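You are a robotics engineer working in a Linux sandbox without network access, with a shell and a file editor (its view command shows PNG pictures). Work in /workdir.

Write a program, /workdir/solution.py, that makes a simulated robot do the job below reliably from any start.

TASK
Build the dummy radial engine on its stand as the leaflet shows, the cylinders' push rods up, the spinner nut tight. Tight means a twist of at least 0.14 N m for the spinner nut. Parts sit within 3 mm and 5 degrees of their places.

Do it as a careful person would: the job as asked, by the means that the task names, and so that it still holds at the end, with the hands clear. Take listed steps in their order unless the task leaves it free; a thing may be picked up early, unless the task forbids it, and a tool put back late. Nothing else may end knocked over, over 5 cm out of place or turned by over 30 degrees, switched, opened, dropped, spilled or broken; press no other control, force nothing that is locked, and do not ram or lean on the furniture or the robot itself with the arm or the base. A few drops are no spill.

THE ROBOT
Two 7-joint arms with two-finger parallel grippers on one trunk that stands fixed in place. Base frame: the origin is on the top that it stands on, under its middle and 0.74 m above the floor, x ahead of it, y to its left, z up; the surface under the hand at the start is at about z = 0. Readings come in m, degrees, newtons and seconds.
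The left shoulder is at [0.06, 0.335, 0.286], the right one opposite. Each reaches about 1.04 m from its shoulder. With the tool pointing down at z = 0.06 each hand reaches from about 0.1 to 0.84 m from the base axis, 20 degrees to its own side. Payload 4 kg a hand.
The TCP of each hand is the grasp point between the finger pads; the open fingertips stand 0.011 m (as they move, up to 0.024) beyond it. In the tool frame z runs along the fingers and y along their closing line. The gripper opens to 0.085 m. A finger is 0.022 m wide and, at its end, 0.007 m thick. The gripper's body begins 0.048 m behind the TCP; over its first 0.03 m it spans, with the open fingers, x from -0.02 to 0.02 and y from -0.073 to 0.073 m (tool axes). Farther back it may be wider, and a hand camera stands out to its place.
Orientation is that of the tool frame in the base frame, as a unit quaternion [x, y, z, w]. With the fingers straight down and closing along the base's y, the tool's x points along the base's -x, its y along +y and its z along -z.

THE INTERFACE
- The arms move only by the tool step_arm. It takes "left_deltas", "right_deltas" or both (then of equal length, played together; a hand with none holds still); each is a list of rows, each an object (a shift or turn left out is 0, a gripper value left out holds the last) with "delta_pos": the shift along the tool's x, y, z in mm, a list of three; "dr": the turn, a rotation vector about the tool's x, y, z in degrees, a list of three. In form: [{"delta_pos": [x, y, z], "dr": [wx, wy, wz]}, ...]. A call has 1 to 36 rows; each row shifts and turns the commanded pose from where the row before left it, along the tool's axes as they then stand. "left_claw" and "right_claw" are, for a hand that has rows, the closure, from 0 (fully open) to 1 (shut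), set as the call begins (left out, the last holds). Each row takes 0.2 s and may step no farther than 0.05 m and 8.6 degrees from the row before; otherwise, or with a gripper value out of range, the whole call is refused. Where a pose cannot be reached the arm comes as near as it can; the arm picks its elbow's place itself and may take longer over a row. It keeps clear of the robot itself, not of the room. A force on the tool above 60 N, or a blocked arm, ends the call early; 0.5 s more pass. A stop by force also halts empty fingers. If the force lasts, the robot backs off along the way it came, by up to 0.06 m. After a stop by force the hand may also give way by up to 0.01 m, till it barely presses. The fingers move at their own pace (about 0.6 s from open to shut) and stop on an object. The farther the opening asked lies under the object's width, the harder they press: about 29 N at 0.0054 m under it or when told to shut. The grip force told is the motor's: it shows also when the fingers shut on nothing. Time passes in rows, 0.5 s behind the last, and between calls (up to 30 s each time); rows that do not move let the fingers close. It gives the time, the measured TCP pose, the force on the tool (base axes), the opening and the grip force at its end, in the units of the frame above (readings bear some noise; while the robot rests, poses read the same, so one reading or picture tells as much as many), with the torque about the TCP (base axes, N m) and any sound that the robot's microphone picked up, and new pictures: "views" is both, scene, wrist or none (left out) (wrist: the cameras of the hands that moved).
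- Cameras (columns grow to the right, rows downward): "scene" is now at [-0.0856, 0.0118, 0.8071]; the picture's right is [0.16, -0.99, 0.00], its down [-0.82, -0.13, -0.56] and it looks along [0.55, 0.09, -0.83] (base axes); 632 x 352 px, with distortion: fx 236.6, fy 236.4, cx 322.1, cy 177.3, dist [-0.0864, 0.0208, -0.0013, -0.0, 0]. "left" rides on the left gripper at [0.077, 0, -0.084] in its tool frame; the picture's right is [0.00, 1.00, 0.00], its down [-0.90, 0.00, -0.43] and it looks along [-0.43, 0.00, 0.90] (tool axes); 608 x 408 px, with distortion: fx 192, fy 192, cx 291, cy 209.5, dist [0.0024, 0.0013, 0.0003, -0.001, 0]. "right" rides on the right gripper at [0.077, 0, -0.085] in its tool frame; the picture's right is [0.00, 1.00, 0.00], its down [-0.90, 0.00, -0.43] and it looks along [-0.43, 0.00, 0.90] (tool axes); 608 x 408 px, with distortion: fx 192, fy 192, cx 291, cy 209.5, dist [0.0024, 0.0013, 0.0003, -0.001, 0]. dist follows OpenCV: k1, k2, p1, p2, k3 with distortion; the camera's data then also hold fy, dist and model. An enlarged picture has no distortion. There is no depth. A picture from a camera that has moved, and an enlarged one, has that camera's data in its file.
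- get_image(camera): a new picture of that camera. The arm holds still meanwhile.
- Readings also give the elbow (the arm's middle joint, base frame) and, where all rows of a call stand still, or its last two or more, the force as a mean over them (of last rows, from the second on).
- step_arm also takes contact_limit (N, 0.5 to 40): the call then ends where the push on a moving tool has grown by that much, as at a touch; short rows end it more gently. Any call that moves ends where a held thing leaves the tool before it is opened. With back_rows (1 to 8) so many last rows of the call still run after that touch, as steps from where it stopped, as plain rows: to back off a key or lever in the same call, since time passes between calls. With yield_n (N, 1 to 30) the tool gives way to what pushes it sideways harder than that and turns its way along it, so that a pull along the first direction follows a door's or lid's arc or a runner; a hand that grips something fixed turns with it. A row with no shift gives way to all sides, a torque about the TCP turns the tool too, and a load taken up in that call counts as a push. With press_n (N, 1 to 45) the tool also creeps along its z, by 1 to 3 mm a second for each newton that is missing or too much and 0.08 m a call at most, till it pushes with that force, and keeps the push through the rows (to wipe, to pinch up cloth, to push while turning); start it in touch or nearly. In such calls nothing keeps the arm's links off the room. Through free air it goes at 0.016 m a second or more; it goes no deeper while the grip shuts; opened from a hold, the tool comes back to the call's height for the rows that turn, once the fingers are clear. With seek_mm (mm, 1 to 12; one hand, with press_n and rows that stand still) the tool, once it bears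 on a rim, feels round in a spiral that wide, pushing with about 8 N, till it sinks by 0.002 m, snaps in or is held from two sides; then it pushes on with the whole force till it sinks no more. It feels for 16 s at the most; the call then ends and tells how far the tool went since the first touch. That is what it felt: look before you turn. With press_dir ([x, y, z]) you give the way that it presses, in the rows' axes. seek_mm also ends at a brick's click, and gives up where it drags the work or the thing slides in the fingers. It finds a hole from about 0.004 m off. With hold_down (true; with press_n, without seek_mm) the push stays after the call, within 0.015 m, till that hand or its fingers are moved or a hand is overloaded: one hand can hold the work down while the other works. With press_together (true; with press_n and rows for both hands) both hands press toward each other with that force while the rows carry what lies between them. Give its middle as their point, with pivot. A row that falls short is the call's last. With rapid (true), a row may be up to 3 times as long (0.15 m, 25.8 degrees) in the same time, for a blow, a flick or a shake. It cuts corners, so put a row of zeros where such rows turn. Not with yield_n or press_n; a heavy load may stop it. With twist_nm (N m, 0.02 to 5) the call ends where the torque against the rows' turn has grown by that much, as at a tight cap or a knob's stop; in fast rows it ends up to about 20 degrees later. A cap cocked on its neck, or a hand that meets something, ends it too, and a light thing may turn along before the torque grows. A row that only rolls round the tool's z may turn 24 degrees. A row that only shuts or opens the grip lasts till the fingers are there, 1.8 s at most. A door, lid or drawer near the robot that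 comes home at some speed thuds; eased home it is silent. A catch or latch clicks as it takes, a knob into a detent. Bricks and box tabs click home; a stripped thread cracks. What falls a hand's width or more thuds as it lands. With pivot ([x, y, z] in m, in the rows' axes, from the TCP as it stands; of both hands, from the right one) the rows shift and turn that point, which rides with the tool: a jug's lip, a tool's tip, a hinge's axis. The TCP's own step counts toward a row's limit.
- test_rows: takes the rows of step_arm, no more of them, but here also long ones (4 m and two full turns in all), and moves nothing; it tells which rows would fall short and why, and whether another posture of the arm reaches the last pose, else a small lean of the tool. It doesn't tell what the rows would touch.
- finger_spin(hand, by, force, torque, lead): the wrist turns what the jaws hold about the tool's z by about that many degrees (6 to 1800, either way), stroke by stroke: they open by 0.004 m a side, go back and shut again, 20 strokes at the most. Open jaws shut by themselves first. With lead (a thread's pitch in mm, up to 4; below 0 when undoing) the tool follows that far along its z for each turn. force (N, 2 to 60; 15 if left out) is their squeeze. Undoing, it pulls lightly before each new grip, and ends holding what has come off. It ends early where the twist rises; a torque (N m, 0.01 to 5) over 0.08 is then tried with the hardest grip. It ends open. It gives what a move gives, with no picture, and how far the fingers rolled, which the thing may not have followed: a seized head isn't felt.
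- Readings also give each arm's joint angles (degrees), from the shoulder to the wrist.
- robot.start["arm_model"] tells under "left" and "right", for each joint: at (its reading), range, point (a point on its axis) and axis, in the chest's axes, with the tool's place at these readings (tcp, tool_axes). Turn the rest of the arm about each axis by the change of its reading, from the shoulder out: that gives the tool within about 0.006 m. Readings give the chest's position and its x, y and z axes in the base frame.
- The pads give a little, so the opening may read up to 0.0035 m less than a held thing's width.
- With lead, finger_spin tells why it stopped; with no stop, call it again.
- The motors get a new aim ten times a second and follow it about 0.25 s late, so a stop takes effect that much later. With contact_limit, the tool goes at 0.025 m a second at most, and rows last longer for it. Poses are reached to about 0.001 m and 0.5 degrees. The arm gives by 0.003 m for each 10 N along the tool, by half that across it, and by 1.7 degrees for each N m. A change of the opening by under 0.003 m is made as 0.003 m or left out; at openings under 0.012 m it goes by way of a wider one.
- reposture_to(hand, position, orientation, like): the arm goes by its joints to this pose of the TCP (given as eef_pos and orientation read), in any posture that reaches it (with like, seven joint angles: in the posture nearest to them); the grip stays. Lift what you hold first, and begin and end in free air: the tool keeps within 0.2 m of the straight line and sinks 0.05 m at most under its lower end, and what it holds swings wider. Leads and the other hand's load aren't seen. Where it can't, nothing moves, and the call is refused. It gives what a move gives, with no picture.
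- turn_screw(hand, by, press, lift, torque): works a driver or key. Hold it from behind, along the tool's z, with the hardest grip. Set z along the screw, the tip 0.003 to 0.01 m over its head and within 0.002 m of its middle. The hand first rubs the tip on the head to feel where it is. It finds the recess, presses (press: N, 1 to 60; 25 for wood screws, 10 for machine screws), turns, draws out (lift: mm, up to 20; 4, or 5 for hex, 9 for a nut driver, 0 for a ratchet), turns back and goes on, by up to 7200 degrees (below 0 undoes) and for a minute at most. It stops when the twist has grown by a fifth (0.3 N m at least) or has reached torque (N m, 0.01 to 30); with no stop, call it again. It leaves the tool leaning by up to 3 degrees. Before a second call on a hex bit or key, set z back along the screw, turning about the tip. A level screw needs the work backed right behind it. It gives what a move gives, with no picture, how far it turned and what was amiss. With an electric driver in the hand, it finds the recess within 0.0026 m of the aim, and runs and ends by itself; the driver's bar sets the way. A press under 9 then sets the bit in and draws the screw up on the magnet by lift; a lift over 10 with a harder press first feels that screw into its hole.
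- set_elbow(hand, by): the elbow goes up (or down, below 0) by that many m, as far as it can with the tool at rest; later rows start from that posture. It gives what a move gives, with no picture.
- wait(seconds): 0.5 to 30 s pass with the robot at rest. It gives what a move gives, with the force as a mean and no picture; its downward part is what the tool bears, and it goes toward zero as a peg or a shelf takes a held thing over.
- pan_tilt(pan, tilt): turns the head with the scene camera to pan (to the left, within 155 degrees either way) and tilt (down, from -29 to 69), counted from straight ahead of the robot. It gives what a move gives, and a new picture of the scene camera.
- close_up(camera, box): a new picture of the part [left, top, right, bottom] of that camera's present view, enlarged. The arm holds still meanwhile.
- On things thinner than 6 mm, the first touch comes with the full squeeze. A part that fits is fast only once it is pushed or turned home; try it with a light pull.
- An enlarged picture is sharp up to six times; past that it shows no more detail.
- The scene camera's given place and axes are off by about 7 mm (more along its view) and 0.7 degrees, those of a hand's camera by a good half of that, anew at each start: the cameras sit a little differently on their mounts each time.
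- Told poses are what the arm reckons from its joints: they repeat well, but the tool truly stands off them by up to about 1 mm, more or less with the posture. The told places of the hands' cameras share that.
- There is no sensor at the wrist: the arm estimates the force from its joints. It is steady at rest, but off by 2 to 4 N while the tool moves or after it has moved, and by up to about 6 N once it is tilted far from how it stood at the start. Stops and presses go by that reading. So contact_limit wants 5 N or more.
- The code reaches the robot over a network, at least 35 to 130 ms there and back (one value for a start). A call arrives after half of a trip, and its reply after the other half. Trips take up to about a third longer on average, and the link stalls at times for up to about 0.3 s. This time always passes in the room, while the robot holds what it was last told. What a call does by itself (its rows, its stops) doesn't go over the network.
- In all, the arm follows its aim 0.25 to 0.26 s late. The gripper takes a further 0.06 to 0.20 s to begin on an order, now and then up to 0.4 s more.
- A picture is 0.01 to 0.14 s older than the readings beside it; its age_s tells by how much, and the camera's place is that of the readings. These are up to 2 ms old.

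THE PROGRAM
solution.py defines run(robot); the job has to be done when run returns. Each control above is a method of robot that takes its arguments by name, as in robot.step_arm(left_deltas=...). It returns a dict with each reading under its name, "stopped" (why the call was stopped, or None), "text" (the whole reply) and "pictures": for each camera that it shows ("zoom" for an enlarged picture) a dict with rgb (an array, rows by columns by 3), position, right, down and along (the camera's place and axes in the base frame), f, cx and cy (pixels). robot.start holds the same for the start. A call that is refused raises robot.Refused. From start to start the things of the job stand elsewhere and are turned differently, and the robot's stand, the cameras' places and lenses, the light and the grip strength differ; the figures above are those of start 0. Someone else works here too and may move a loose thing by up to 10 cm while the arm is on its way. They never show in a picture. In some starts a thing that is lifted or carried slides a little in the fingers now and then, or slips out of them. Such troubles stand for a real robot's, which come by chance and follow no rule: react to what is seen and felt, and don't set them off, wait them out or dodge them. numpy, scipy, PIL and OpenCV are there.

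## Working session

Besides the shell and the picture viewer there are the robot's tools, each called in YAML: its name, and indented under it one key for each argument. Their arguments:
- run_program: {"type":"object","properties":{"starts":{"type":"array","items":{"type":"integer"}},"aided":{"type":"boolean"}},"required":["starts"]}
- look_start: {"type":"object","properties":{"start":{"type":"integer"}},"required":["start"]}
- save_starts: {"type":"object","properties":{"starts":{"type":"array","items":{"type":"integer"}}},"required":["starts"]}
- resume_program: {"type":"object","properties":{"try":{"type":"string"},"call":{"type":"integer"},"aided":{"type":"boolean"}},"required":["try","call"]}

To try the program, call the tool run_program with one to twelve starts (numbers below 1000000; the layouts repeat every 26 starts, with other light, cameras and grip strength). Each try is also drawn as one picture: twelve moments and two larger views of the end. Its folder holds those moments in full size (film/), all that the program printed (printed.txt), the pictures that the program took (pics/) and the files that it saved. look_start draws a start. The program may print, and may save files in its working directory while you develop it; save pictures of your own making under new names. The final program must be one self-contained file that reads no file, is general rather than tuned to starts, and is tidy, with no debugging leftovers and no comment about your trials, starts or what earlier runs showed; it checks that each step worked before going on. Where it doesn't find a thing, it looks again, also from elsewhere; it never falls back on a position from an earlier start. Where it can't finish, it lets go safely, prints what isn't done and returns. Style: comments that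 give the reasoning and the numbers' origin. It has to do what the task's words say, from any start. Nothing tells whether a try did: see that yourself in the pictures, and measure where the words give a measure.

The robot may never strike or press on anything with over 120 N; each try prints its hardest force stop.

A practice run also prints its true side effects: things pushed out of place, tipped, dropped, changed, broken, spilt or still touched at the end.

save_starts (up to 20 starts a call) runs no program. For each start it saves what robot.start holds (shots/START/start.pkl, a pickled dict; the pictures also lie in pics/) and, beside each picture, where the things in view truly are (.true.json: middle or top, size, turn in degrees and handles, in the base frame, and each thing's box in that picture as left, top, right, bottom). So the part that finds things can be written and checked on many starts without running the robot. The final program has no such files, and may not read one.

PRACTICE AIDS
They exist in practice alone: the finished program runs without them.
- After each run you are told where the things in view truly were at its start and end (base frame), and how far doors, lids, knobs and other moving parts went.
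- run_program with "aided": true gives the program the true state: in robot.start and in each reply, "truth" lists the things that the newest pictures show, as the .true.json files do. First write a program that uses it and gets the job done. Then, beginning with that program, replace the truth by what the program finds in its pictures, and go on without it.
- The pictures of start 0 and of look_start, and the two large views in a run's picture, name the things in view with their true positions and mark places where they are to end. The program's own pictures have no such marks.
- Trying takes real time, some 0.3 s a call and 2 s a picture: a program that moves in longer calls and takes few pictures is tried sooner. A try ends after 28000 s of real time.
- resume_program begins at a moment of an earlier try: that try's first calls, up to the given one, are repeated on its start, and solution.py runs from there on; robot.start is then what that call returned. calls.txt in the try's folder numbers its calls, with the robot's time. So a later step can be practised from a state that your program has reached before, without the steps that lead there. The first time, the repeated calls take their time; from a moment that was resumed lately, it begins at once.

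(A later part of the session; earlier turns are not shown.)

View /workdir/tmp/m.png

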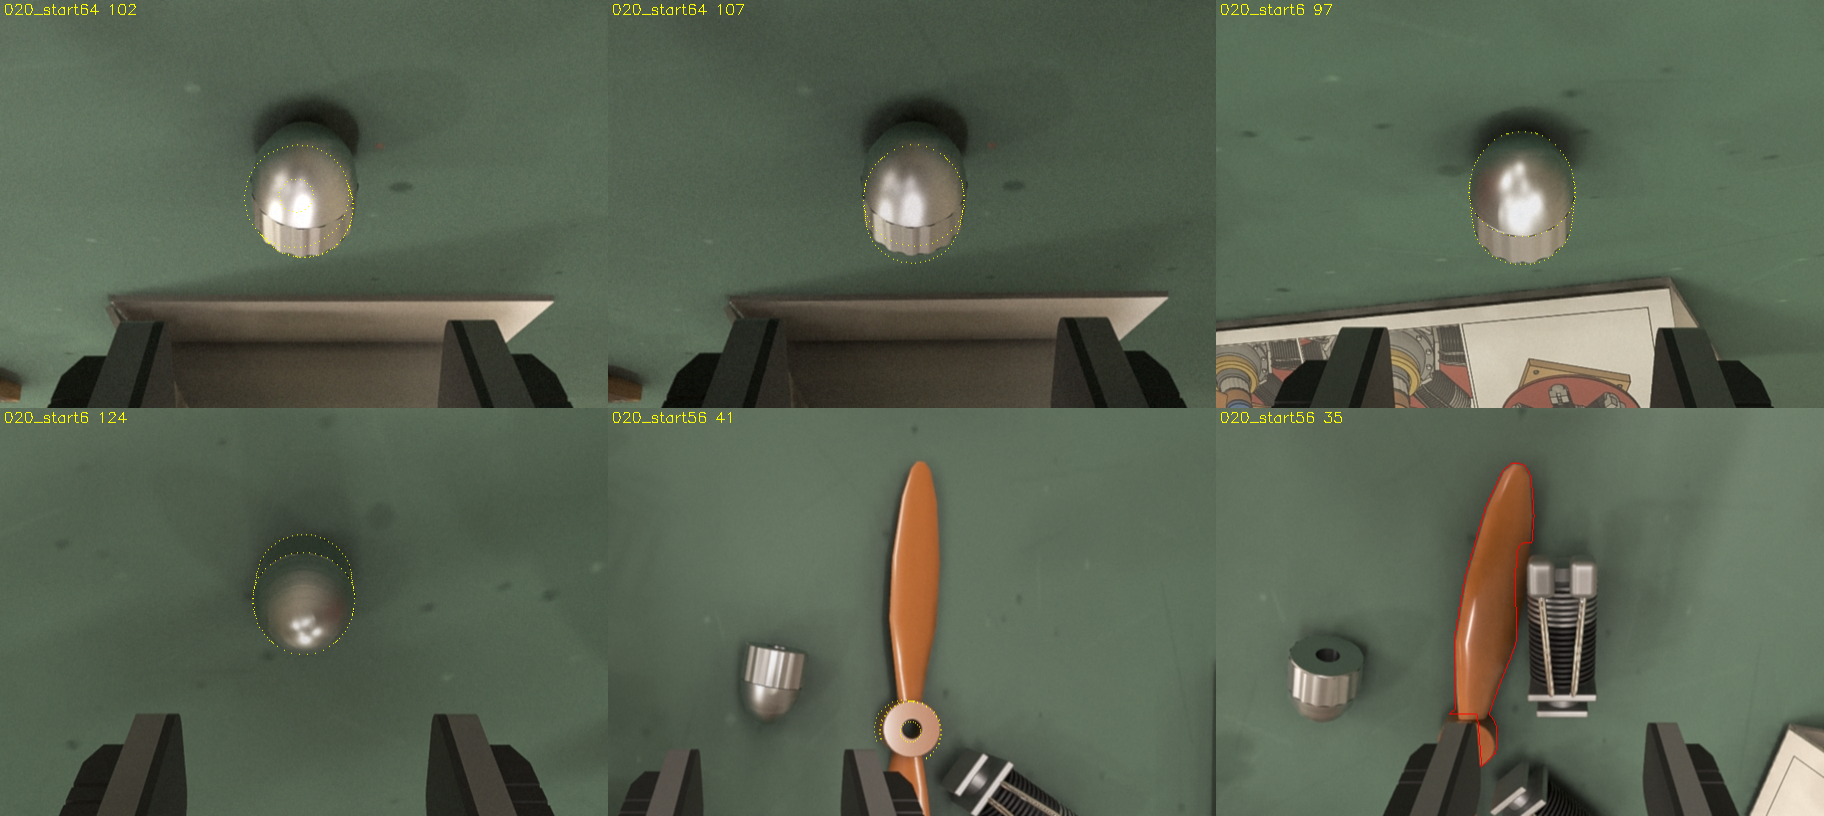

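```bash
cd /workdir && wc -l src/*.py && cat src/a_head.py src/d_arm.py
```

```text
  104 src/a_head.py
  251 src/b_shapes.py
  228 src/c_view.py
  337 src/d_arm.py
  109 src/e_cell.py
  269 src/f_survey.py
  200 src/g_plan.py
  329 src/h_job.py
 1827 total
"""Build the dummy radial engine on its stand.

The leaflet's order: seven cylinders into the crankcase's slots (push rods up), then the cover,
the ignition ring, the drive hub, the propeller, the washer and the spinner nut.

The head camera finds the stand, the table, the leaflet and the wall behind it. A hand camera is
calibrated on the stand, and every part is found, measured in the fingers and checked in its place
by fitting a model of its edges to close-ups. Long moves are planned in joint space, since the
robot keeps clear of itself but not of the room.

Lengths are in m and poses are 4 x 4 matrices in the base frame, unless a comment says otherwise.
"""
from contextlib import suppress
from functools import cache, cached_property, partial
from itertools import chain, islice, product

import cv2
import numpy as np
from numpy.linalg import inv, norm
from scipy.optimize import least_squares
from scipy.spatial import ConvexHull, KDTree
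from scipy.spatial.transform import Rotation

MM = 1e-3
DEG = np.pi / 180
UP = np.array([0.0, 0.0, 1.0])


class Setback(Exception):
    """A step did not work; it may be tried again."""


class Slip(Setback):
    """A part has left the fingers."""

    def __init__(self, kind, place):
        super().__init__(f'the {kind.name} slipped out')
        self.kind, self.place = kind, place


class Unfinished(Exception):
    """The job cannot go on."""


# ---------------------------------------------------------------- poses

def frame(position=(0, 0, 0), rotation=np.eye(3)):
    pose = np.eye(4)
    pose[:3, :3], pose[:3, 3] = rotation, position
    return pose


def shift(x=0.0, y=0.0, z=0.0):
    return frame((x, y, z))


def about(axis, degrees):
    return frame(rotation=Rotation.from_euler(axis, degrees, degrees=True).as_matrix())


def nudge(step):
    """The pose of a shift (first three numbers) and a rotation vector (last three)."""
    return frame(step[:3], Rotation.from_rotvec(step[3:]).as_matrix())


def step_of(pose):
    """The inverse of nudge."""
    return np.r_[pose[:3, 3], Rotation.from_matrix(pose[:3, :3]).as_rotvec()]


def between(start, end, stride, degrees):
    """Even steps along the straight way from one pose to another, the last being the end."""
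    step = step_of(inv(start) @ end)
    count = int(max(norm(step[:3]) / stride, norm(step[3:]) / (degrees * DEG))) + 1
    return [start @ nudge(step * (k + 1) / count) for k in range(count)]


def apply(pose, points):
    return np.asarray(points) @ pose[:3, :3].T + pose[:3, 3]


def heading(vector):
    return np.degrees(np.arctan2(vector[1], vector[0]))


def heading_change(a, b):
    """The angle between two poses' turns, in degrees."""
    return norm(step_of(inv(a) @ b)[3:]) / DEG


def angle_between(a, b):
    return np.degrees(np.arctan2(norm(np.cross(a, b)), a @ b))


def off_segment(points, a, b):
    """Distance of points from the segment a-b; all three broadcast."""
    along = b - a
    share = ((points - a) * along).sum(-1) / np.maximum((along * along).sum(-1), 1e-12)
    return norm(points - a - np.clip(share, 0, 1)[..., None] * along, axis=-1)


FINGERS_DOWN = about('x', 180)      # the tool's z down, its x (the camera's side) along x
ON_ITS_SIDE = about('y', 90)        # lays a z axis along x


# ---------------------------------------------------------------- the arms

class Chain:
    """An arm's kinematics from the robot's own model, for many postures (radians) at once."""

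    def __init__(self, model, chest):
        self.axes = np.array(model['axis']) / norm(model['axis'], axis=1)[:, None]
        self.points = np.array(model['point']) + chest
        self.tool = frame(np.add(model['tcp'], chest), Rotation.from_matrix(np.transpose(model['tool_axes'])).as_matrix())
        self.low, self.high = np.radians(model['range']).T
        # Restate the model for all readings zero: the arm then stands upright, its axes along z and y.
        self.tool, self.points, self.axes = (v[0] for v in self.forward(-np.radians([model['at']])))

    def forward(self, postures):
        """The tool's poses, and a point and the direction of each joint's axis."""
        moved, points, axes = np.tile(np.eye(4), (len(postures), 1, 1)), [], []
        for point, axis, angles in zip(self.points, self.axes, postures.T):
            points.append(moved[:, :3, :3] @ point + moved[:, :3, 3])
            axes.append(moved[:, :3, :3] @ axis)
            moved[:, :3, :3] = moved[:, :3, :3] @ Rotation.from_rotvec(np.outer(angles, axis)).as_matrix()
            moved[:, :3, 3] = points[-1] - moved[:, :3, :3] @ point
        return moved @ self.tool, np.stack(points, 1), np.stack(axes, 1)

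    def settle(self, postures, poses, rounds=3):
        """The least change of the joints that puts the tool at the poses, as step_arm makes it."""
        for _ in range(rounds):
            tools, points, axes = self.forward(postures)
            miss = np.hstack([poses[..., :3, 3] - tools[:, :3, 3],
                              Rotation.from_matrix(poses[..., :3, :3] @ tools[:, :3, :3].mT).as_rotvec()])
            slopes = np.concatenate([np.cross(axes, tools[:, None, :3, 3] - points), axes], 2)
            change = slopes @ np.linalg.solve(slopes.mT @ slopes + 1e-5 * np.eye(6), miss[..., None])
            postures = postures + np.clip(change[..., 0], -0.5, 0.5)
        return postures, np.abs(miss).max(1) < 2 * MM

    def postures(self, pose):
        """Postures for a pose: the elbow all round its circle, shoulder and wrist both ways."""
        shoulder, elbow, wrist = self.points[[1, 3, 5]]
        upper, fore = norm(elbow - shoulder), norm(wrist - elbow)
        span = apply(pose @ inv(self.tool), wrist) - shoulder
        cosine = (span @ span - upper ** 2 - fore ** 2) / (2 * upper * fore)
        if abs(cosine) >= 1:
            return np.empty((0, 7))
        bend = Rotation.from_euler('y', np.arccos(cosine))
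        aimed = Rotation.align_vectors([span], [upper * UP + bend.apply(fore * UP)])[0]
        swings = Rotation.from_rotvec(np.outer(np.arange(0, 360, 12) * DEG, span / norm(span))) * aimed
        wrists = (swings * bend).inv() * Rotation.from_matrix((pose @ inv(self.tool))[:3, :3])
        ways = [(euler, euler * [1, -1, 1] + [np.pi, 0, np.pi])
                for euler in (swings.as_euler('ZYZ'), wrists.as_euler('ZYZ'))]
        angles = np.vstack([np.column_stack([a, np.full(len(a), np.arccos(cosine)), b])
                            for a in ways[0] for b in ways[1]]) * self.axes.sum(1).round()
        return self.settle((angles + np.pi) % (2 * np.pi) - np.pi, pose, rounds=2)[0]


# Spheres around the links: (first joint, last joint, share of the way between them, radius).
LINK_BALLS = np.array([(1, 3, share, 0.075) for share in (0.4, 0.6, 0.8, 1)]
                      + [(3, 5, share, 0.06) for share in (0.25, 0.5, 0.75, 1)])
# Spheres around the wrist, the gripper's body and the camera: x, y, z in the tool frame and radius.
HAND_BALLS = np.array([(0, 0, -0.25, 0.055), (0, 0, -0.19, 0.055), (0, 0, -0.13, 0.05),
                       (0, 0.035, -0.075, 0.04), (0, -0.035, -0.075, 0.04),
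                       (0.075, 0.03, -0.1, 0.03), (0.075, -0.03, -0.1, 0.03)])

# The camera leans 25.5 degrees toward the fingers, and its rows run along their closing line.
CAMERA_TURN = about('y', -25.5) @ about('z', 90)


class Arm:
    """One arm with its gripper and camera."""

    def __init__(self, cell, side):
        self.cell, self.side = cell, side
        self.chain = Chain(cell.reading['arm_model'][side], cell.reading['chest position'])
        self.level = 0.0                # the table's height by this arm's readings; poses here are free of it
        self.aim = self.pose            # as last commanded: the arm scatters around this, not around its reading
        self.lens = cell.reading['pictures'][side]
        self.mount = frame(apply(inv(self.pose), self.lens['position'])) @ CAMERA_TURN     # as told, in the tool frame
        self.offset = np.zeros(3)       # from the pictures' reckoning of places to that of the readings
        self.correction = np.eye(4)     # from the camera's told pose to its true one
        self.load = None                # the kind of the part in the fingers
        self.held = None                # its pose in the tool frame
        self.plan = None                # and the plan by which it was taken
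        self.random = np.random.default_rng(0)

    @property
    def pose(self):
        turn = Rotation.from_quat(self.cell.reading[self.side + '_orientation'])
        return frame(self.cell.reading[self.side + '_eef_pos'] - self.level * UP, turn.as_matrix())

    @property
    def posture(self):
        return np.radians(self.cell.reading[self.side + '_joint angles'])

    @property
    def opening(self):
        return self.cell.reading[self.side + '_gripper_width']

    @property
    def force(self):
        return np.array(self.cell.reading[self.side + '_ft_force'])

    # ---- planning

    def balls(self, postures):
        """Centres and radii of spheres around the arm; those of fingers and load come last."""
        tools, joints, _ = self.chain.forward(postures)
        first, last = (joints[:, LINK_BALLS[:, k].astype(int)] for k in (0, 1))
        riders = [*HAND_BALLS, *((0, side * (self.opening / 2 + 0.01), 0, 0.025) for side in (1, -1))]
        if self.load:
            riders += [(*apply(self.held, centre), radius) for centre, radius in self.load.balls]
        riders = np.array(riders)
        centres = [first + LINK_BALLS[:, 2:3] * (last - first),
                   riders[:, :3] @ tools[:, :3, :3].mT + tools[:, None, :3, 3]]
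        return np.concatenate(centres, 1), np.r_[LINK_BALLS[:, 3], riders[:, 3]]

    @cached_property
    def parked(self):
        """Upper arm upright and forearm level, pointing as far from the other arm as the wall allows."""
        postures = np.radians([[inward, 0, 0, 90, 0, 20, 0] for inward in range(-30, 91, 15)])
        centres, radii = self.balls(postures)
        return postures[np.argmax(np.minimum((self.cell.room.gap(centres) - radii).min(1), 0.02))]

    def room_to_spare(self, postures, at_work=False, now=False):
        """Each sphere's and joint's margin, with the other arm parked or as it is now.

        At work the hand may come down among the parts.
        """
        centres, radii = self.balls(postures)
        gaps = self.cell.room.gap(centres)
        links, rigid = len(LINK_BALLS), len(LINK_BALLS) + len(HAND_BALLS)
        among_parts = self.cell.room.gap_over_parts(centres)
        if at_work:
            among_parts[:, links + 2:] = centres[:, links + 2:, 2] - 0.005
            among_parts[:, rigid:] = 1
        gaps = np.minimum(gaps, among_parts)
        for arm in self.cell.arms:
            foot = arm.chain.points[1]
            column = off_segment(centres, foot * [1, 1, 0], foot) - 0.07
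            if arm is self:             # the upper arm cannot hit its own column, the hand can hit both
                column[:, :links // 2] = 1
                elbows = centres[:, None, links // 2 - 1]
                column[:, links:] = np.minimum(column[:, links:], off_segment(centres[:, links:], foot, elbows) - 0.07)
            else:                       # the robot itself refuses to come much closer than 20 mm
                theirs, sizes = arm.balls((arm.posture if now else arm.parked)[None])
                column = np.minimum(column, (norm(centres[:, :, None] - theirs, axis=3) - sizes).min(2) - 0.02)
            gaps = np.minimum(gaps, column)
        limits = np.minimum(postures - self.chain.low, self.chain.high - postures) - 4 * DEG
        return np.hstack([gaps - radii, limits])

    def follow(self, starts, poses, slack=0.0):
        """The postures from which straight moves lead through the poses, and each one's least margin."""
        postures, least = starts, np.full(len(starts), 0.06)
        for pose in [step for a, b in zip(poses, poses[1:]) for step in between(a, b, 0.03, 8)]:
            if len(postures):
                postures, reached = self.chain.settle(postures, pose)
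                least = np.minimum(least, self.room_to_spare(postures, at_work=True).min(1))
                least = np.minimum(least, (postures[:, 3] - 12 * DEG) / 4)      # a straight elbow stalls
                good = reached & (least > -slack)
                starts, postures, least = starts[good], postures[good], least[good]
        return starts, least

    def postures_for(self, poses):
        """Postures in free air at the first pose that suit all the poses, best first."""
        starts = self.chain.postures(poses[0])
        if len(starts):
            starts = starts[self.room_to_spare(starts).min(1) > 0]
        starts, least = self.follow(starts, [poses[0], *poses])
        elbow_height = self.chain.forward(starts)[1][:, 3, 2] if len(starts) else 0
        cost = norm((starts - self.posture) * [1, 1, 1, 1, 0.7, 1, 0.4], axis=1) - 10 * least - 2 * elbow_height
        return starts[np.argsort(cost)]

    def is_near(self, pose):
        return norm((pose - self.aim)[:3, 3]) < 0.025 and heading_change(pose, self.aim) < 17

    def can_glide(self, poses):
        """The arm gets into a planned posture only nearly, hence the slack."""
        log('glide margin', self.follow(self.posture[None], [self.aim, *poses], 1)[1].round(3))  # DEV
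        return len(self.follow(self.posture[None], [self.aim, *poses], slack=0.012)[0]) > 0

    def route(self, goals):
        """Postures that lead to one of the goals: straight, or by way of two that are raised and varied."""
        start, carrying = self.posture, self.load is not None
        allowed = np.minimum(self.room_to_spare(start[None], now=True) - 2 * MM, 0)

        def free(a, b):
            line = np.linspace(a, b, 2 + int(np.abs(b - a).max() / (2.5 * DEG)))
            if carrying and self.cell.room.inside_table(self.chain.forward(line)[0][:, :3, 3]).min() < 0:
                return False
            return (self.room_to_spare(line, now=True) >= allowed).all()

        for attempt in range(900):
            carrying &= attempt < 300       # a load stays over the table if it can, in case it slips
            spread = attempt % 300 / 300
            goal = goals[min(int(self.random.exponential(15 * spread)), len(goals) - 1)]
            if attempt < 300 and free(start, goal):
                return [start, goal]
            ends = np.array([start, goal])
            raised = self.chain.forward(ends)[0]
            raised[:, 2, 3] += self.random.uniform(0.03, min(0.1 + 3 * spread, 0.35), 2)
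            a, b = self.chain.settle(ends, raised)[0] + self.random.normal(0, 0.6 * spread, (2, 7))
            for path in ([start, a, goal], [start, b, goal], [start, a, b, goal]):
                if all(free(*leg) for leg in zip(path, path[1:])):
                    return path
        raise Setback(f'the {self.side} arm finds no free way')

    # ---- moving

    def travel(self, poses):
        """Go through the air to the first pose, in a posture that suits all of them."""
        goals = self.postures_for(poses)
        if not len(goals):
            raise Setback(f'the {self.side} arm cannot reach')
        self.travel_to(goals)

    def travel_to(self, goals):
        path = self.route(goals)
        for start, end in zip(path, path[1:]):
            self._leg(start, end)

    def park(self):
        goal = np.r_[self.parked[:6], np.clip(self.posture[6], -2.8, 2.8)]
        if np.abs(goal - self.posture).max() > 10 * DEG:
            self.travel_to([goal])

    def _leg(self, start, end):
        """reposture_to goes straight in the joints only while the tool stays near the straight line."""
        tools = self.chain.forward(np.linspace(start, end, 15))[0]
        way = tools[:, :3, 3]
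        if off_segment(way, way[0], way[-1]).max() > 0.14 or way[:, 2].min() < min(way[[0, -1], 2]) - 0.03:
            self._leg(start, (start + end) / 2)
            return self._leg((start + end) / 2, end)
        self.command('reposture_to', shift(z=-self.level) @ tools[-1], hand=self.side, position=way[-1].tolist(),
                     orientation=Rotation.from_matrix(tools[-1, :3, :3]).as_quat().tolist(), like=np.degrees(end).tolist())

    def glide(self, pose, stride=0.02, **options):
        """Move the tool straight; tells whether it got there (False after a touch with contact_limit)."""
        poses = [self.aim] + between(self.aim, pose, stride, 6)
        for first in range(0, len(poses) - 1, 36):
            piece = poses[first:first + 37]
            steps = [step_of(inv(a) @ b) for a, b in zip(piece, piece[1:])]
            rows = [{'delta_pos': (s[:3] / MM).tolist(), 'dr': (s[3:] / DEG).tolist()} for s in steps]
            if not self.command('step_arm', piece[-1], **{self.side + '_deltas': rows}, **options):
                return False
        return True

    def command(self, tool, aim, **arguments):
        """Make a move toward an aim (None if the robot feels its own way); False if it ended early."""
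        reply = self.cell.call(tool, **arguments)
        short = reply['stopped'] is None and 'out of reach' in reply['text']
        self.aim = self.pose if aim is None or reply['stopped'] or short else aim
        if self.load and (self.opening < 0.012 or 'left the tool' in str(reply['stopped'])):
            lost, self.load = self.load, None
            raise Slip(lost, self.aim[:3, 3])
        if short or (reply['stopped'] and aim is not None and 'contact_limit' not in arguments):
            raise Setback(f'the {self.side} arm was stopped: {reply["stopped"] or "out of reach"}')
        return reply['stopped'] is None

    def rise(self, height):
        self.glide(shift(z=height) @ self.aim)

    def press_down(self, rows, force, **options):
        down = self.aim[:3, :3].T @ -UP
        self.command('step_arm', None, **{self.side + '_deltas': rows}, press_n=force, press_dir=down.tolist(), **options)

    def set_fingers(self, opening):
        """One still row lasts till the fingers are there."""
        self.cell.call('step_arm', **{self.side + '_deltas': [{'delta_pos': [0, 0, 0]}],
                                      self.side + '_claw': float(np.clip(1 - opening / 0.085, 0, 1))})

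    # ---- looking

    def look(self, point=None, width=None):
        """The camera's whole view, or a close-up this wide around a point."""
        picture = self.cell.picture(self.side, self.lens, self.pose @ self.mount @ self.correction, point, width)
        view = View(picture, self.offset, self.correction)
        view.tool = frame(self.offset) @ view.told @ inv(self.mount)     # steadier than the tool's own reading
        view.screens = [(hand_shape(self.opening, camera=False), view.tool)]
        log_bias(self, view)  # DEV
        return view

    def pose_to_see(self, point, distance, turn, lean=0.0):
        """The tool pose that has a point in the middle of the picture; lean 0 is fingers down."""
        pose = about('z', turn) @ FINGERS_DOWN @ about('y', lean)
        return frame(point - apply(pose @ self.mount, [0, 0, distance])) @ pose

    def calibrate(self, engine, guess):
        """Find the camera's place on its mount from views all round the engine; gives the stand's pose."""
        middle = guess[:3, 3] + 0.02 * UP
        poses = [self.pose_to_see(middle, distance, turn, lean) for turn in range(0, 360, 30)
                 for lean, distance in ((0, 0.25), (-22, 0.33), (30, 0.3))]
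        poses = [pose for pose in poses if len(self.postures_for([pose]))]
        marks = lathe((92, 0), (33, 24.5), (0, 96), sides=6)
        chosen, seen, readings = [], [], []
        while poses and len(seen) < 6 and len(chosen) < 12:
            # The more the views differ, the better they tell the camera's offset from the stand's.
            novelty = [min(heading_change(pose, other) for other in chosen) if chosen
                       else -heading_change(pose, self.pose) for pose in poses]
            chosen.append(poses.pop(int(np.argmax(novelty))))
            try:
                self.travel(chosen[-1:])
            except Setback:
                continue
            view = self.look(middle, 0.32)
            # The stand repeats every 51 degrees, and the camera may sit some 20 mm off along its view.
            tries = [frame(depth * view.pose[:3, 2]) @ guess @ about('z', turn) for depth in np.linspace(-0.02, 0.02, 7)
                     for turn in ([0] if seen else range(-24, 25, 4))]
            fits = [view.refine(engine, pose, (8, 8, 8, 0.7, 0.7, 3), reaches=(8, 6, 4, 3, 3))
                    for _, pose in view.search(engine, tries, 0.035)]
            pose, share = max(fits, key=lambda fit: fit[1], default=(None, 0))
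            log_share(share)  # DEV
            if share > 0.7:         # a right fit reaches 0.8 and more, a wrong turn about 0.5
                guess = frame(np.r_[pose[:2, 3], PLATE_HEIGHT]) @ about('z', heading(pose[:3, 0]))
                seen.append((view, view.project(apply(pose, marks))))
                readings.append(self.pose)
        if len(seen) < 3:
            raise Setback(f'the {self.side} camera cannot make out the stand')
        # The told places of camera and tool differ by the mount, which turns with the hand, and by a level offset.
        slopes = np.vstack([np.hstack([tool[:3, :3], -np.eye(3, 2)]) for tool in readings])
        gaps = np.concatenate([(view.told - tool)[:3, 3] for (view, _), tool in zip(seen, readings)])
        mount, offset = np.split(np.r_[np.linalg.lstsq(slopes, gaps)[0], 0], 2)
        self.mount = frame(mount) @ CAMERA_TURN

        def misfit(step):
            errors = []
            for view, pixels in seen:
                view.pose = frame(offset) @ view.told @ nudge(step[:6])
                errors.append((view.project(apply(guess @ nudge(step[6:]), marks)) - pixels).ravel())
            # A mount is off by some 5 mm (twice that along its view) and 0.5 degrees; the stand is level and on the table.
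            return np.r_[np.concatenate(errors) / 2, step / leeway]

        leeway = np.array([5, 5, 10, 0.5, 0.5, 0.5, 30, 30, 1, 0.1, 0.1, 5]) * np.tile(np.repeat([MM, DEG], 3), 2)
        solved = least_squares(misfit, np.zeros(12), x_scale=leeway, loss='soft_l1')
        stand = guess @ nudge(solved.x[6:])
        above = stand[2, 3] - PLATE_HEIGHT
        self.correction, self.offset, self.level = nudge(solved.x[:6]), offset - above * UP, self.level + above
        self.aim = shift(z=-above) @ self.aim
        log('calibrated', self.side, SHARES, (offset / MM).round(2), (mount / MM).round(2), fmt(self.correction), fmt(stand), np.std(solved.fun[:-12] * 2).round(2))  # DEV
        return frame(stand[:3, 3] - above * UP) @ about('z', heading(stand[:3, 0]))
```

```bash
cd /workdir && cat src/e_cell.py
```

```text
# ---------------------------------------------------------------- the work place

def gap_to_post(points, foot, radius, height):
    """A lower bound of the distance from an upright cylinder."""
    aside, above = norm(points[..., :2] - foot[:2], axis=-1) - radius, points[..., 2] - height
    return np.where((aside > 0) & (above > 0), np.hypot(aside, above), np.maximum(aside, above))


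# Spheres over the foot of the mast and along its pole: x, y, z and radius.
MAST_BALLS = np.array([(x, 0, 0.04, 0.065) for x in (-0.1, -0.05, 0, 0.04)]
                      + [(-0.16 * share, 0, 0.1 + 0.65 * share, 0.04) for share in np.linspace(0, 0.7, 10)])


class Room:
    """What the arms must keep clear of.

    table: the frame of the table's top, x along it and y toward the wall; bounds: its least and
    greatest x and y in that frame.
    """

    def __init__(self, stand, leaflet, table, bounds):
        self.stand, self.leaflet, self.table, self.bounds = stand, leaflet, table, np.array(bounds)
        self.posts = [(PLATE_RADIUS + 3 * MM, 0.078), (0.02, 0.16)]     # plate with cylinders; shaft with nut

    def gap(self, points):
        """Distance from the wall, the leaflet and the robot's own mast, its foot and its head."""
        return np.min([self.bounds[1, 1] - apply(inv(self.table), points)[..., 1],
                       LEAFLET.gap(apply(inv(self.leaflet), points)) - 0.012,
                       off_segment(points, np.array([0, 0, 0.1]), np.array([-0.16, 0, 0.75])) - 0.05,
                       off_segment(points, np.array([-0.1, 0, 0.05]), np.array([0.03, 0, 0.05])) - 0.06,
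                       norm(points - [-0.16, 0, 0.87], axis=-1) - 0.14], axis=0)

    def gap_over_parts(self, points):
        """Distance from the engine and from the layer that the loose parts lie in."""
        return np.min([points[..., 2] - 0.04]
                      + [gap_to_post(points, self.stand[:3, 3], *post) for post in self.posts], axis=0)

    def inside_table(self, points):
        """The level distance from the table's nearest edge; negative beyond it."""
        local = apply(inv(self.table), points)[..., :2]
        return np.minimum(local - self.bounds[0], self.bounds[1] - local).min(-1)

    def from_stand(self, points):
        return norm(points[..., :2] - self.stand[:2, 3], axis=-1)


class Head:
    """The scene camera on its mast."""

    def __init__(self, cell):
        self.cell, self.lens = cell, cell.reading['pictures']['scene']
        self.offset = np.zeros(3)       # from this camera's reckoning of places to that of the arms

    def turn(self, pan, tilt):
        self.lens = self.cell.call('pan_tilt', pan=float(pan), tilt=float(tilt))['pictures']['scene']
        return View(self.lens, self.offset)

    def look(self, point=None, width=None):
        """The camera's whole view, or a close-up this wide around a point."""
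        pose = View(self.lens, self.offset).pose
        return View(self.cell.picture('scene', self.lens, pose, point, width), self.offset)

    def align(self, engine, stand):
        """Turn to the stand, and take the offset from where it appears. The mast's top is 0.16 m behind the origin."""
        self.turn(heading(stand[:3, 3] + [0.16, 0, 0]), 62)
        for merit, pose in self.look(stand[:3, 3], 0.4).search(engine, [stand], 0.04, keep=1):
            self.offset = self.offset + (stand - pose)[:3, 3]
            log('head', round(merit, 2), (self.offset / MM).round(1))  # DEV


class Cell:
    """The robot and its newest readings."""

    def __init__(self, robot):
        self.robot, self.reading = robot, dict(robot.start)
        self.head, self.arms = Head(self), [Arm(self, side) for side in ('left', 'right')]
        self.room = None

    def call(self, tool, **arguments):
        try:
            reply = getattr(self.robot, tool)(**arguments)
        except self.robot.Refused as refusal:
            raise Setback(f'{tool} was refused: {refusal}') from refusal
        self.reading.update(reply)
        return reply

    def picture(self, camera, lens, pose, point=None, width=None):
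        """A camera's whole picture, or a close-up this wide (m) around a point."""
        if point is None:
            return self.call('get_image', camera=camera)['pictures'][camera]
        size, local = np.array(lens['rgb'].shape[1::-1]), apply(inv(pose), point)
        half = size / 2 * np.clip(width / local[2] * lens['f'] / size[0], 1 / 6, 1)     # sharp up to six times
        pixel = cv2.projectPoints(local[None], np.zeros(3), np.zeros(3), matrix_of(lens), lens['dist'])[0].ravel()
        middle = np.clip(pixel, half, size - half)
        box = np.r_[middle - half, middle + half].round().astype(int).tolist()
        return self.call('close_up', camera=camera, box=box)['pictures']['zoom']

    def robot_in(self, view):
        """The mask of what the robot itself may hide in a view."""
        mask = view.balls(MAST_BALLS[:, :3], MAST_BALLS[:, 3])
        for arm in self.arms:
            centres, radii = arm.balls(arm.posture[None])
            count = len(LINK_BALLS) if norm(view.eye - arm.pose[:3, 3]) < 0.15 else None    # not the camera's own hand
            column = arm.chain.points[1] * [[1, 1, share] for share in np.linspace(0, 1, 8)]
            mask |= view.balls(np.vstack([column, centres[0, :count]]), np.r_[[0.06] * 8, radii[:count]])
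        for shape, pose in view.screens:
            mask |= view.silhouette(shape, pose)
        return mask > 0
```

```bash
cd /workdir && cat src/g_plan.py
```

```text
# ---------------------------------------------------------------- choosing how to hold a part

class Grasp:
    """The tool's pose on a part, with the closing line level and the fingers leaning about it.

    For righting, the part is turned a quarter about the closing line before it is set down; the
    fingers then lean the other way. rest is the turn in which it is set down.
    """

    def __init__(self, thing, grip, lean, righting):
        point, line, self.span = grip
        kind, pose, line = thing.kind, thing.pose, thing.pose[:3, :3] @ line
        facing = about('z', heading(line) - 90)
        local = inv(pose) @ frame(apply(pose, point)) @ facing @ FINGERS_DOWN @ about('y', lean)
        rolls = [facing @ about('y', roll) @ inv(facing) @ pose for roll in ([90, -90] if righting else [0])]
        rest = max(rolls, key=lambda turned: turned[2, 2] - (turned @ local)[2, 2] / 2)
        self.rights = rest[2, 2] > 0.95
        self.rest = kind.lying(about('z', heading(rest[:3, 0])) if self.rights else rest)
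        depth, self.leans = np.inf, []
        for end in [pose, self.rest][:1 + righting]:
            # The fingertips' corners, 11 mm aside, stay 1.8 mm over the table, or less for the thin washer.
            tool, floor = end @ local, min(1.8 * MM, kind.shape.top / 6)
            if end[2, 2] > 0.95:
                floor = max(floor, end[2, 3] + kind.floor)
            depth = min(depth, (tool[2, 3] - 11 * MM * abs(tool[2, 0]) - floor) / max(-tool[2, 2], 0.1))
            self.leans.append(np.degrees(np.arctan2(tool[2, 0], -tool[2, 2])))
        self.tool = local @ shift(z=depth - fingertip(self.span))
        covered = not thing.upright or point[2] - depth / np.cos(lean * DEG) < kind.shape.top - 2.5 * MM
        stable = any(rest[2, :3] @ other[2, :3] > 0.97 for other in kind.rests)
        useful = not righting or stable and rest[2, 2] > pose[2, 2] + 0.7
        self.possible = covered and useful and abs(line[2]) < 0.17 and np.abs(self.leans).max() < 62


@cache
def hand_at(opening):
    return hand_shape(opening)


def clearance(tool, opening, points):
    """The least distance between the hand and some points, up to 20 mm."""
    local = apply(inv(tool), points)
    local = local[(np.abs(local - [0.027, 0, -0.088]) < [0.093, 0.1, 0.132]).all(1)]      # near the hand's bounds
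    return hand_at(opening).gap(local).min(initial=0.02) if len(local) else 0.02


def stays_clear(way, opening, points):
    return all(clearance(pose, opening, points) > 0 for a, b in zip(way, way[1:]) for pose in between(a, b, 0.015, 15))


CARRY_HEIGHT = 0.19         # a part's height when it arrives over the engine: clear of the shaft
NUT_START = 150             # degrees that the nut is turned under a light push, so that its thread catches


class Plan:
    """Which arm takes which thing, how, and whether only to fetch it to a better place.

    play: how much wider than the part the fingers open; way: the tool's poses for picking it up;
    goal: the part's pose at the end and the tool's way there and back.
    """

    def __init__(self, cost, arm, thing, grasp, play, fetch, points):
        self.cost, self.arm, self.thing, self.grasp, self.play = cost, arm, thing, grasp, play
        self.fetch, self.points = fetch, points
        self.way = self.goal = None


class Planner:
    """The arm nearer to the stand builds. Parts that it cannot take as it needs them are first
    fetched, by either arm, to a free spot."""

    def __init__(self, bench):
        self.bench, self.room, self.arms = bench, bench.room, bench.cell.arms
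        self.builder = min(self.arms, key=lambda arm: self.room.from_stand(arm.chain.points[1]))
        self.unrest = 0             # shuffles the costs, so that what failed is not tried again and again
        self.random = np.random.default_rng(0)

    # ---- where to

    def seats(self, kind):
        """The poses that the next part of a kind may take."""
        stand = self.room.stand
        if kind is CYLINDER:
            slots = [stand @ about('z', k * 360 / 7) @ shift(32.5 * MM, 0, kind.seat) for k in range(7)]
            return [slot for slot in slots if all(norm(slot - part.pose) > 0.1 for part in self.bench.fitted)]
        # The leaflet shows the propeller square to the stand's middle line.
        turns = (90, 270) if kind is PROPELLER else range(0, 360, 30)
        return [stand @ about('z', turn) @ shift(z=kind.seat) for turn in turns]

    def way_to_seat(self, plan):
        kind, grasp = plan.thing.kind, plan.grasp
        picked = plan.thing.pose @ grasp.tool
        for seat in sorted(self.seats(kind), key=lambda seat: heading_change(picked, seat @ grasp.tool)):
            home = seat @ grasp.tool
            end = home @ about('z', NUT_START + 20) if kind is NUT else home
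            way = [shift(z=CARRY_HEIGHT - seat[2, 3]) @ home, home, end, end @ shift(z=-0.07)]
            if (clearance(shift(z=4 * MM) @ home, grasp.span + 8 * MM, plan.points) > 0
                    and len(self.builder.postures_for(way))):
                return seat, way
        return None

    def free_spots(self, thing, points):
        """Bare places in the builder's easy reach; best are those near a thing and far from the table's edge."""
        room = self.room
        spots = np.mgrid[-0.3:0.8:0.03, -0.9:0.9:0.03, 0:1].reshape(3, -1).T
        reach, to_stand = norm((spots - self.builder.chain.points[1])[:, :2], axis=1), room.from_stand(spots)
        spots = spots[(reach > 0.33) & (reach < 0.62) & (to_stand > 0.18) & (to_stand < 0.45)
                      & (room.inside_table(spots) > 0.06) & (room.gap(spots + 0.1 * UP) > 0.11)]
        taken = np.vstack([points, *(outline for _, outline in self.bench.strangers)])
        spare = KDTree(taken[:, :2]).query(spots[:, :2])[0] - min(thing.kind.shape.radius, 0.05)
        cost = (norm(spots - thing.middle, axis=1) - 5 * np.minimum(spare, 0.05)
                - 2 * np.minimum(room.inside_table(spots), 0.2))
        return spots[spare > 0.025][np.argsort(cost[spare > 0.025])]

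    def way_to_spot(self, plan):
        """A part that is not upright yet is laid so that it can be righted from there."""
        kind, grasp, points = plan.thing.kind, plan.grasp, plan.points
        spots, looks_ahead = self.free_spots(plan.thing, points), 0
        for some in spots[:6], spots[6::8]:
            for place, turn in product(some, (0, 45, -45, 90, -90, 135, -135, 180)):
                pose = kind.lying(about('z', turn) @ grasp.rest, place)
                tool, centres = pose @ grasp.tool, [(apply(pose, centre), radius) for centre, radius in kind.balls]
                way = [shift(z=0.1) @ tool, tool, tool @ shift(z=-0.07)]
                if (all(norm(points - centre, axis=1).min() > radius + 0.015 and self.room.inside_table(centre) > 0.03
                        for centre, radius in centres)
                        and clearance(tool, grasp.span + 12 * MM, points) > 8 * MM and len(plan.arm.postures_for(way))):
                    if grasp.rights or self.best(self.options(Thing(kind, pose, 2), points, only_righting=True)):
                        return pose, way
                    if (looks_ahead := looks_ahead + 1) > 24:
                        return None
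        return None

    # ---- where from

    def way_to_pick(self, plan):
        """In along the fingers from as near as the air is free, and out straight up.

        From under the plate's rim the part is first drawn outward, just clear of the table.
        """
        thing, grasp = plan.thing, plan.grasp
        tool, half = thing.pose @ grasp.tool, grasp.span / 2 / MM + 13
        low = np.vstack([apply(thing.pose, thing.kind.shape.cloud),
                         apply(tool, box((-11, 11), (-half, half), (fingertip(grasp.span) / MM,)))])
        innermost = low[self.room.from_stand(low).argmin()]
        outward, radius = (innermost - self.room.stand[:3, 3]) * [1, 1, 0], self.room.from_stand(innermost)
        under = PLATE_RADIUS + 8 * MM - radius
        out = [tool]
        if under > 0 and innermost[2] < PLATE_HEIGHT:
            out += [shift(z=3 * MM) @ tool, frame(3 * MM * UP + 1.3 * under * outward / radius) @ tool]
        for height in 0.08, 0.14:
            way = [tool @ shift(z=-height), *out, shift(z=height) @ out[-1]]
            if (len(plan.arm.postures_for(way)) and stays_clear(way[:2], grasp.span + plan.play, plan.points)
                    and stays_clear(way[1:], grasp.span, plan.points)):
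                return way
        return None

    def options(self, thing, points, only_righting=False):
        """Plans, still without their ways, for all grasps that keep the hand off the neighbours."""
        kind, near = thing.kind, points[norm(points - thing.middle, axis=1) < 0.3]
        rightings = [False] if thing.upright else [True] if only_righting else [True, False]
        for (rank, grip), lean, righting in product(enumerate(kind.grips + kind.spare_grips),
                                                    (0, 15, -15, 30, -30, 45, -45, 60), rightings):
            grasp = Grasp(thing, grip, lean, righting)
            if not grasp.possible:
                continue
            tool = thing.pose @ grasp.tool
            room, play = max((min(clearance(tool, grasp.span + play, near), 6 * MM) + play / 4, play)
                             for play in (16 * MM, 8 * MM))
            if room < play / 4 + 1 * MM:
                continue
            # Costs are in degrees of lean. Upright fingers are best and a low camera is worst;
            # then come room for the fingers, the kind's first grip, and a hand that is there already.
            cost = max(max(lean, -1.5 * lean) for lean in grasp.leans) + 6 * (10 - room / MM)
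            cost += (norm(grip[0] - kind.grips[0][0]) + abs(grip[2] - kind.grips[0][2])) / MM / 2
            cost += 30 * max(0.0, 1.8 - thing.merit) + 120 * (not thing.upright and not righting)
            direct = kind is self.bench.due and thing.upright and rank < len(kind.grips) and not (kind is NUT and lean)
            for arm in self.arms:
                there = any(arm.is_near(tool @ shift(z=-height)) for height in (0.08, 0.14))
                extra = 25 * (arm is not self.builder) + heading_change(arm.pose, tool) / 30
                extra += -12 - self.unrest if there else self.unrest * self.random.random()
                for fetch in (True, False) if direct and arm is self.builder else (True,):
                    yield Plan(cost + extra + 60 * fetch, arm, thing, grasp, play, fetch, points)

    def best(self, plans):
        """The cheapest of some plans that the arms can carry out; None if there is none."""
        for plan in sorted(plans, key=lambda plan: plan.cost):
            plan.way = self.way_to_pick(plan)
            plan.goal = plan.way and (self.way_to_spot(plan) if plan.fetch else self.way_to_seat(plan))
            if plan.goal:
                return plan
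        return None

    def plan(self, things):
        return self.best(plan for thing in things for plan in self.options(thing, self.bench.obstacles(but=thing)))

    def clear_rim(self):
        """A plan for a part that hugs the plate, where the growing engine would shut it in."""
        if self.bench.due is not CYLINDER or self.unrest > 20:
            return None
        return self.plan([thing for thing in self.bench.things if thing.sure and self.room.from_stand(thing.middle) < 0.135])
```

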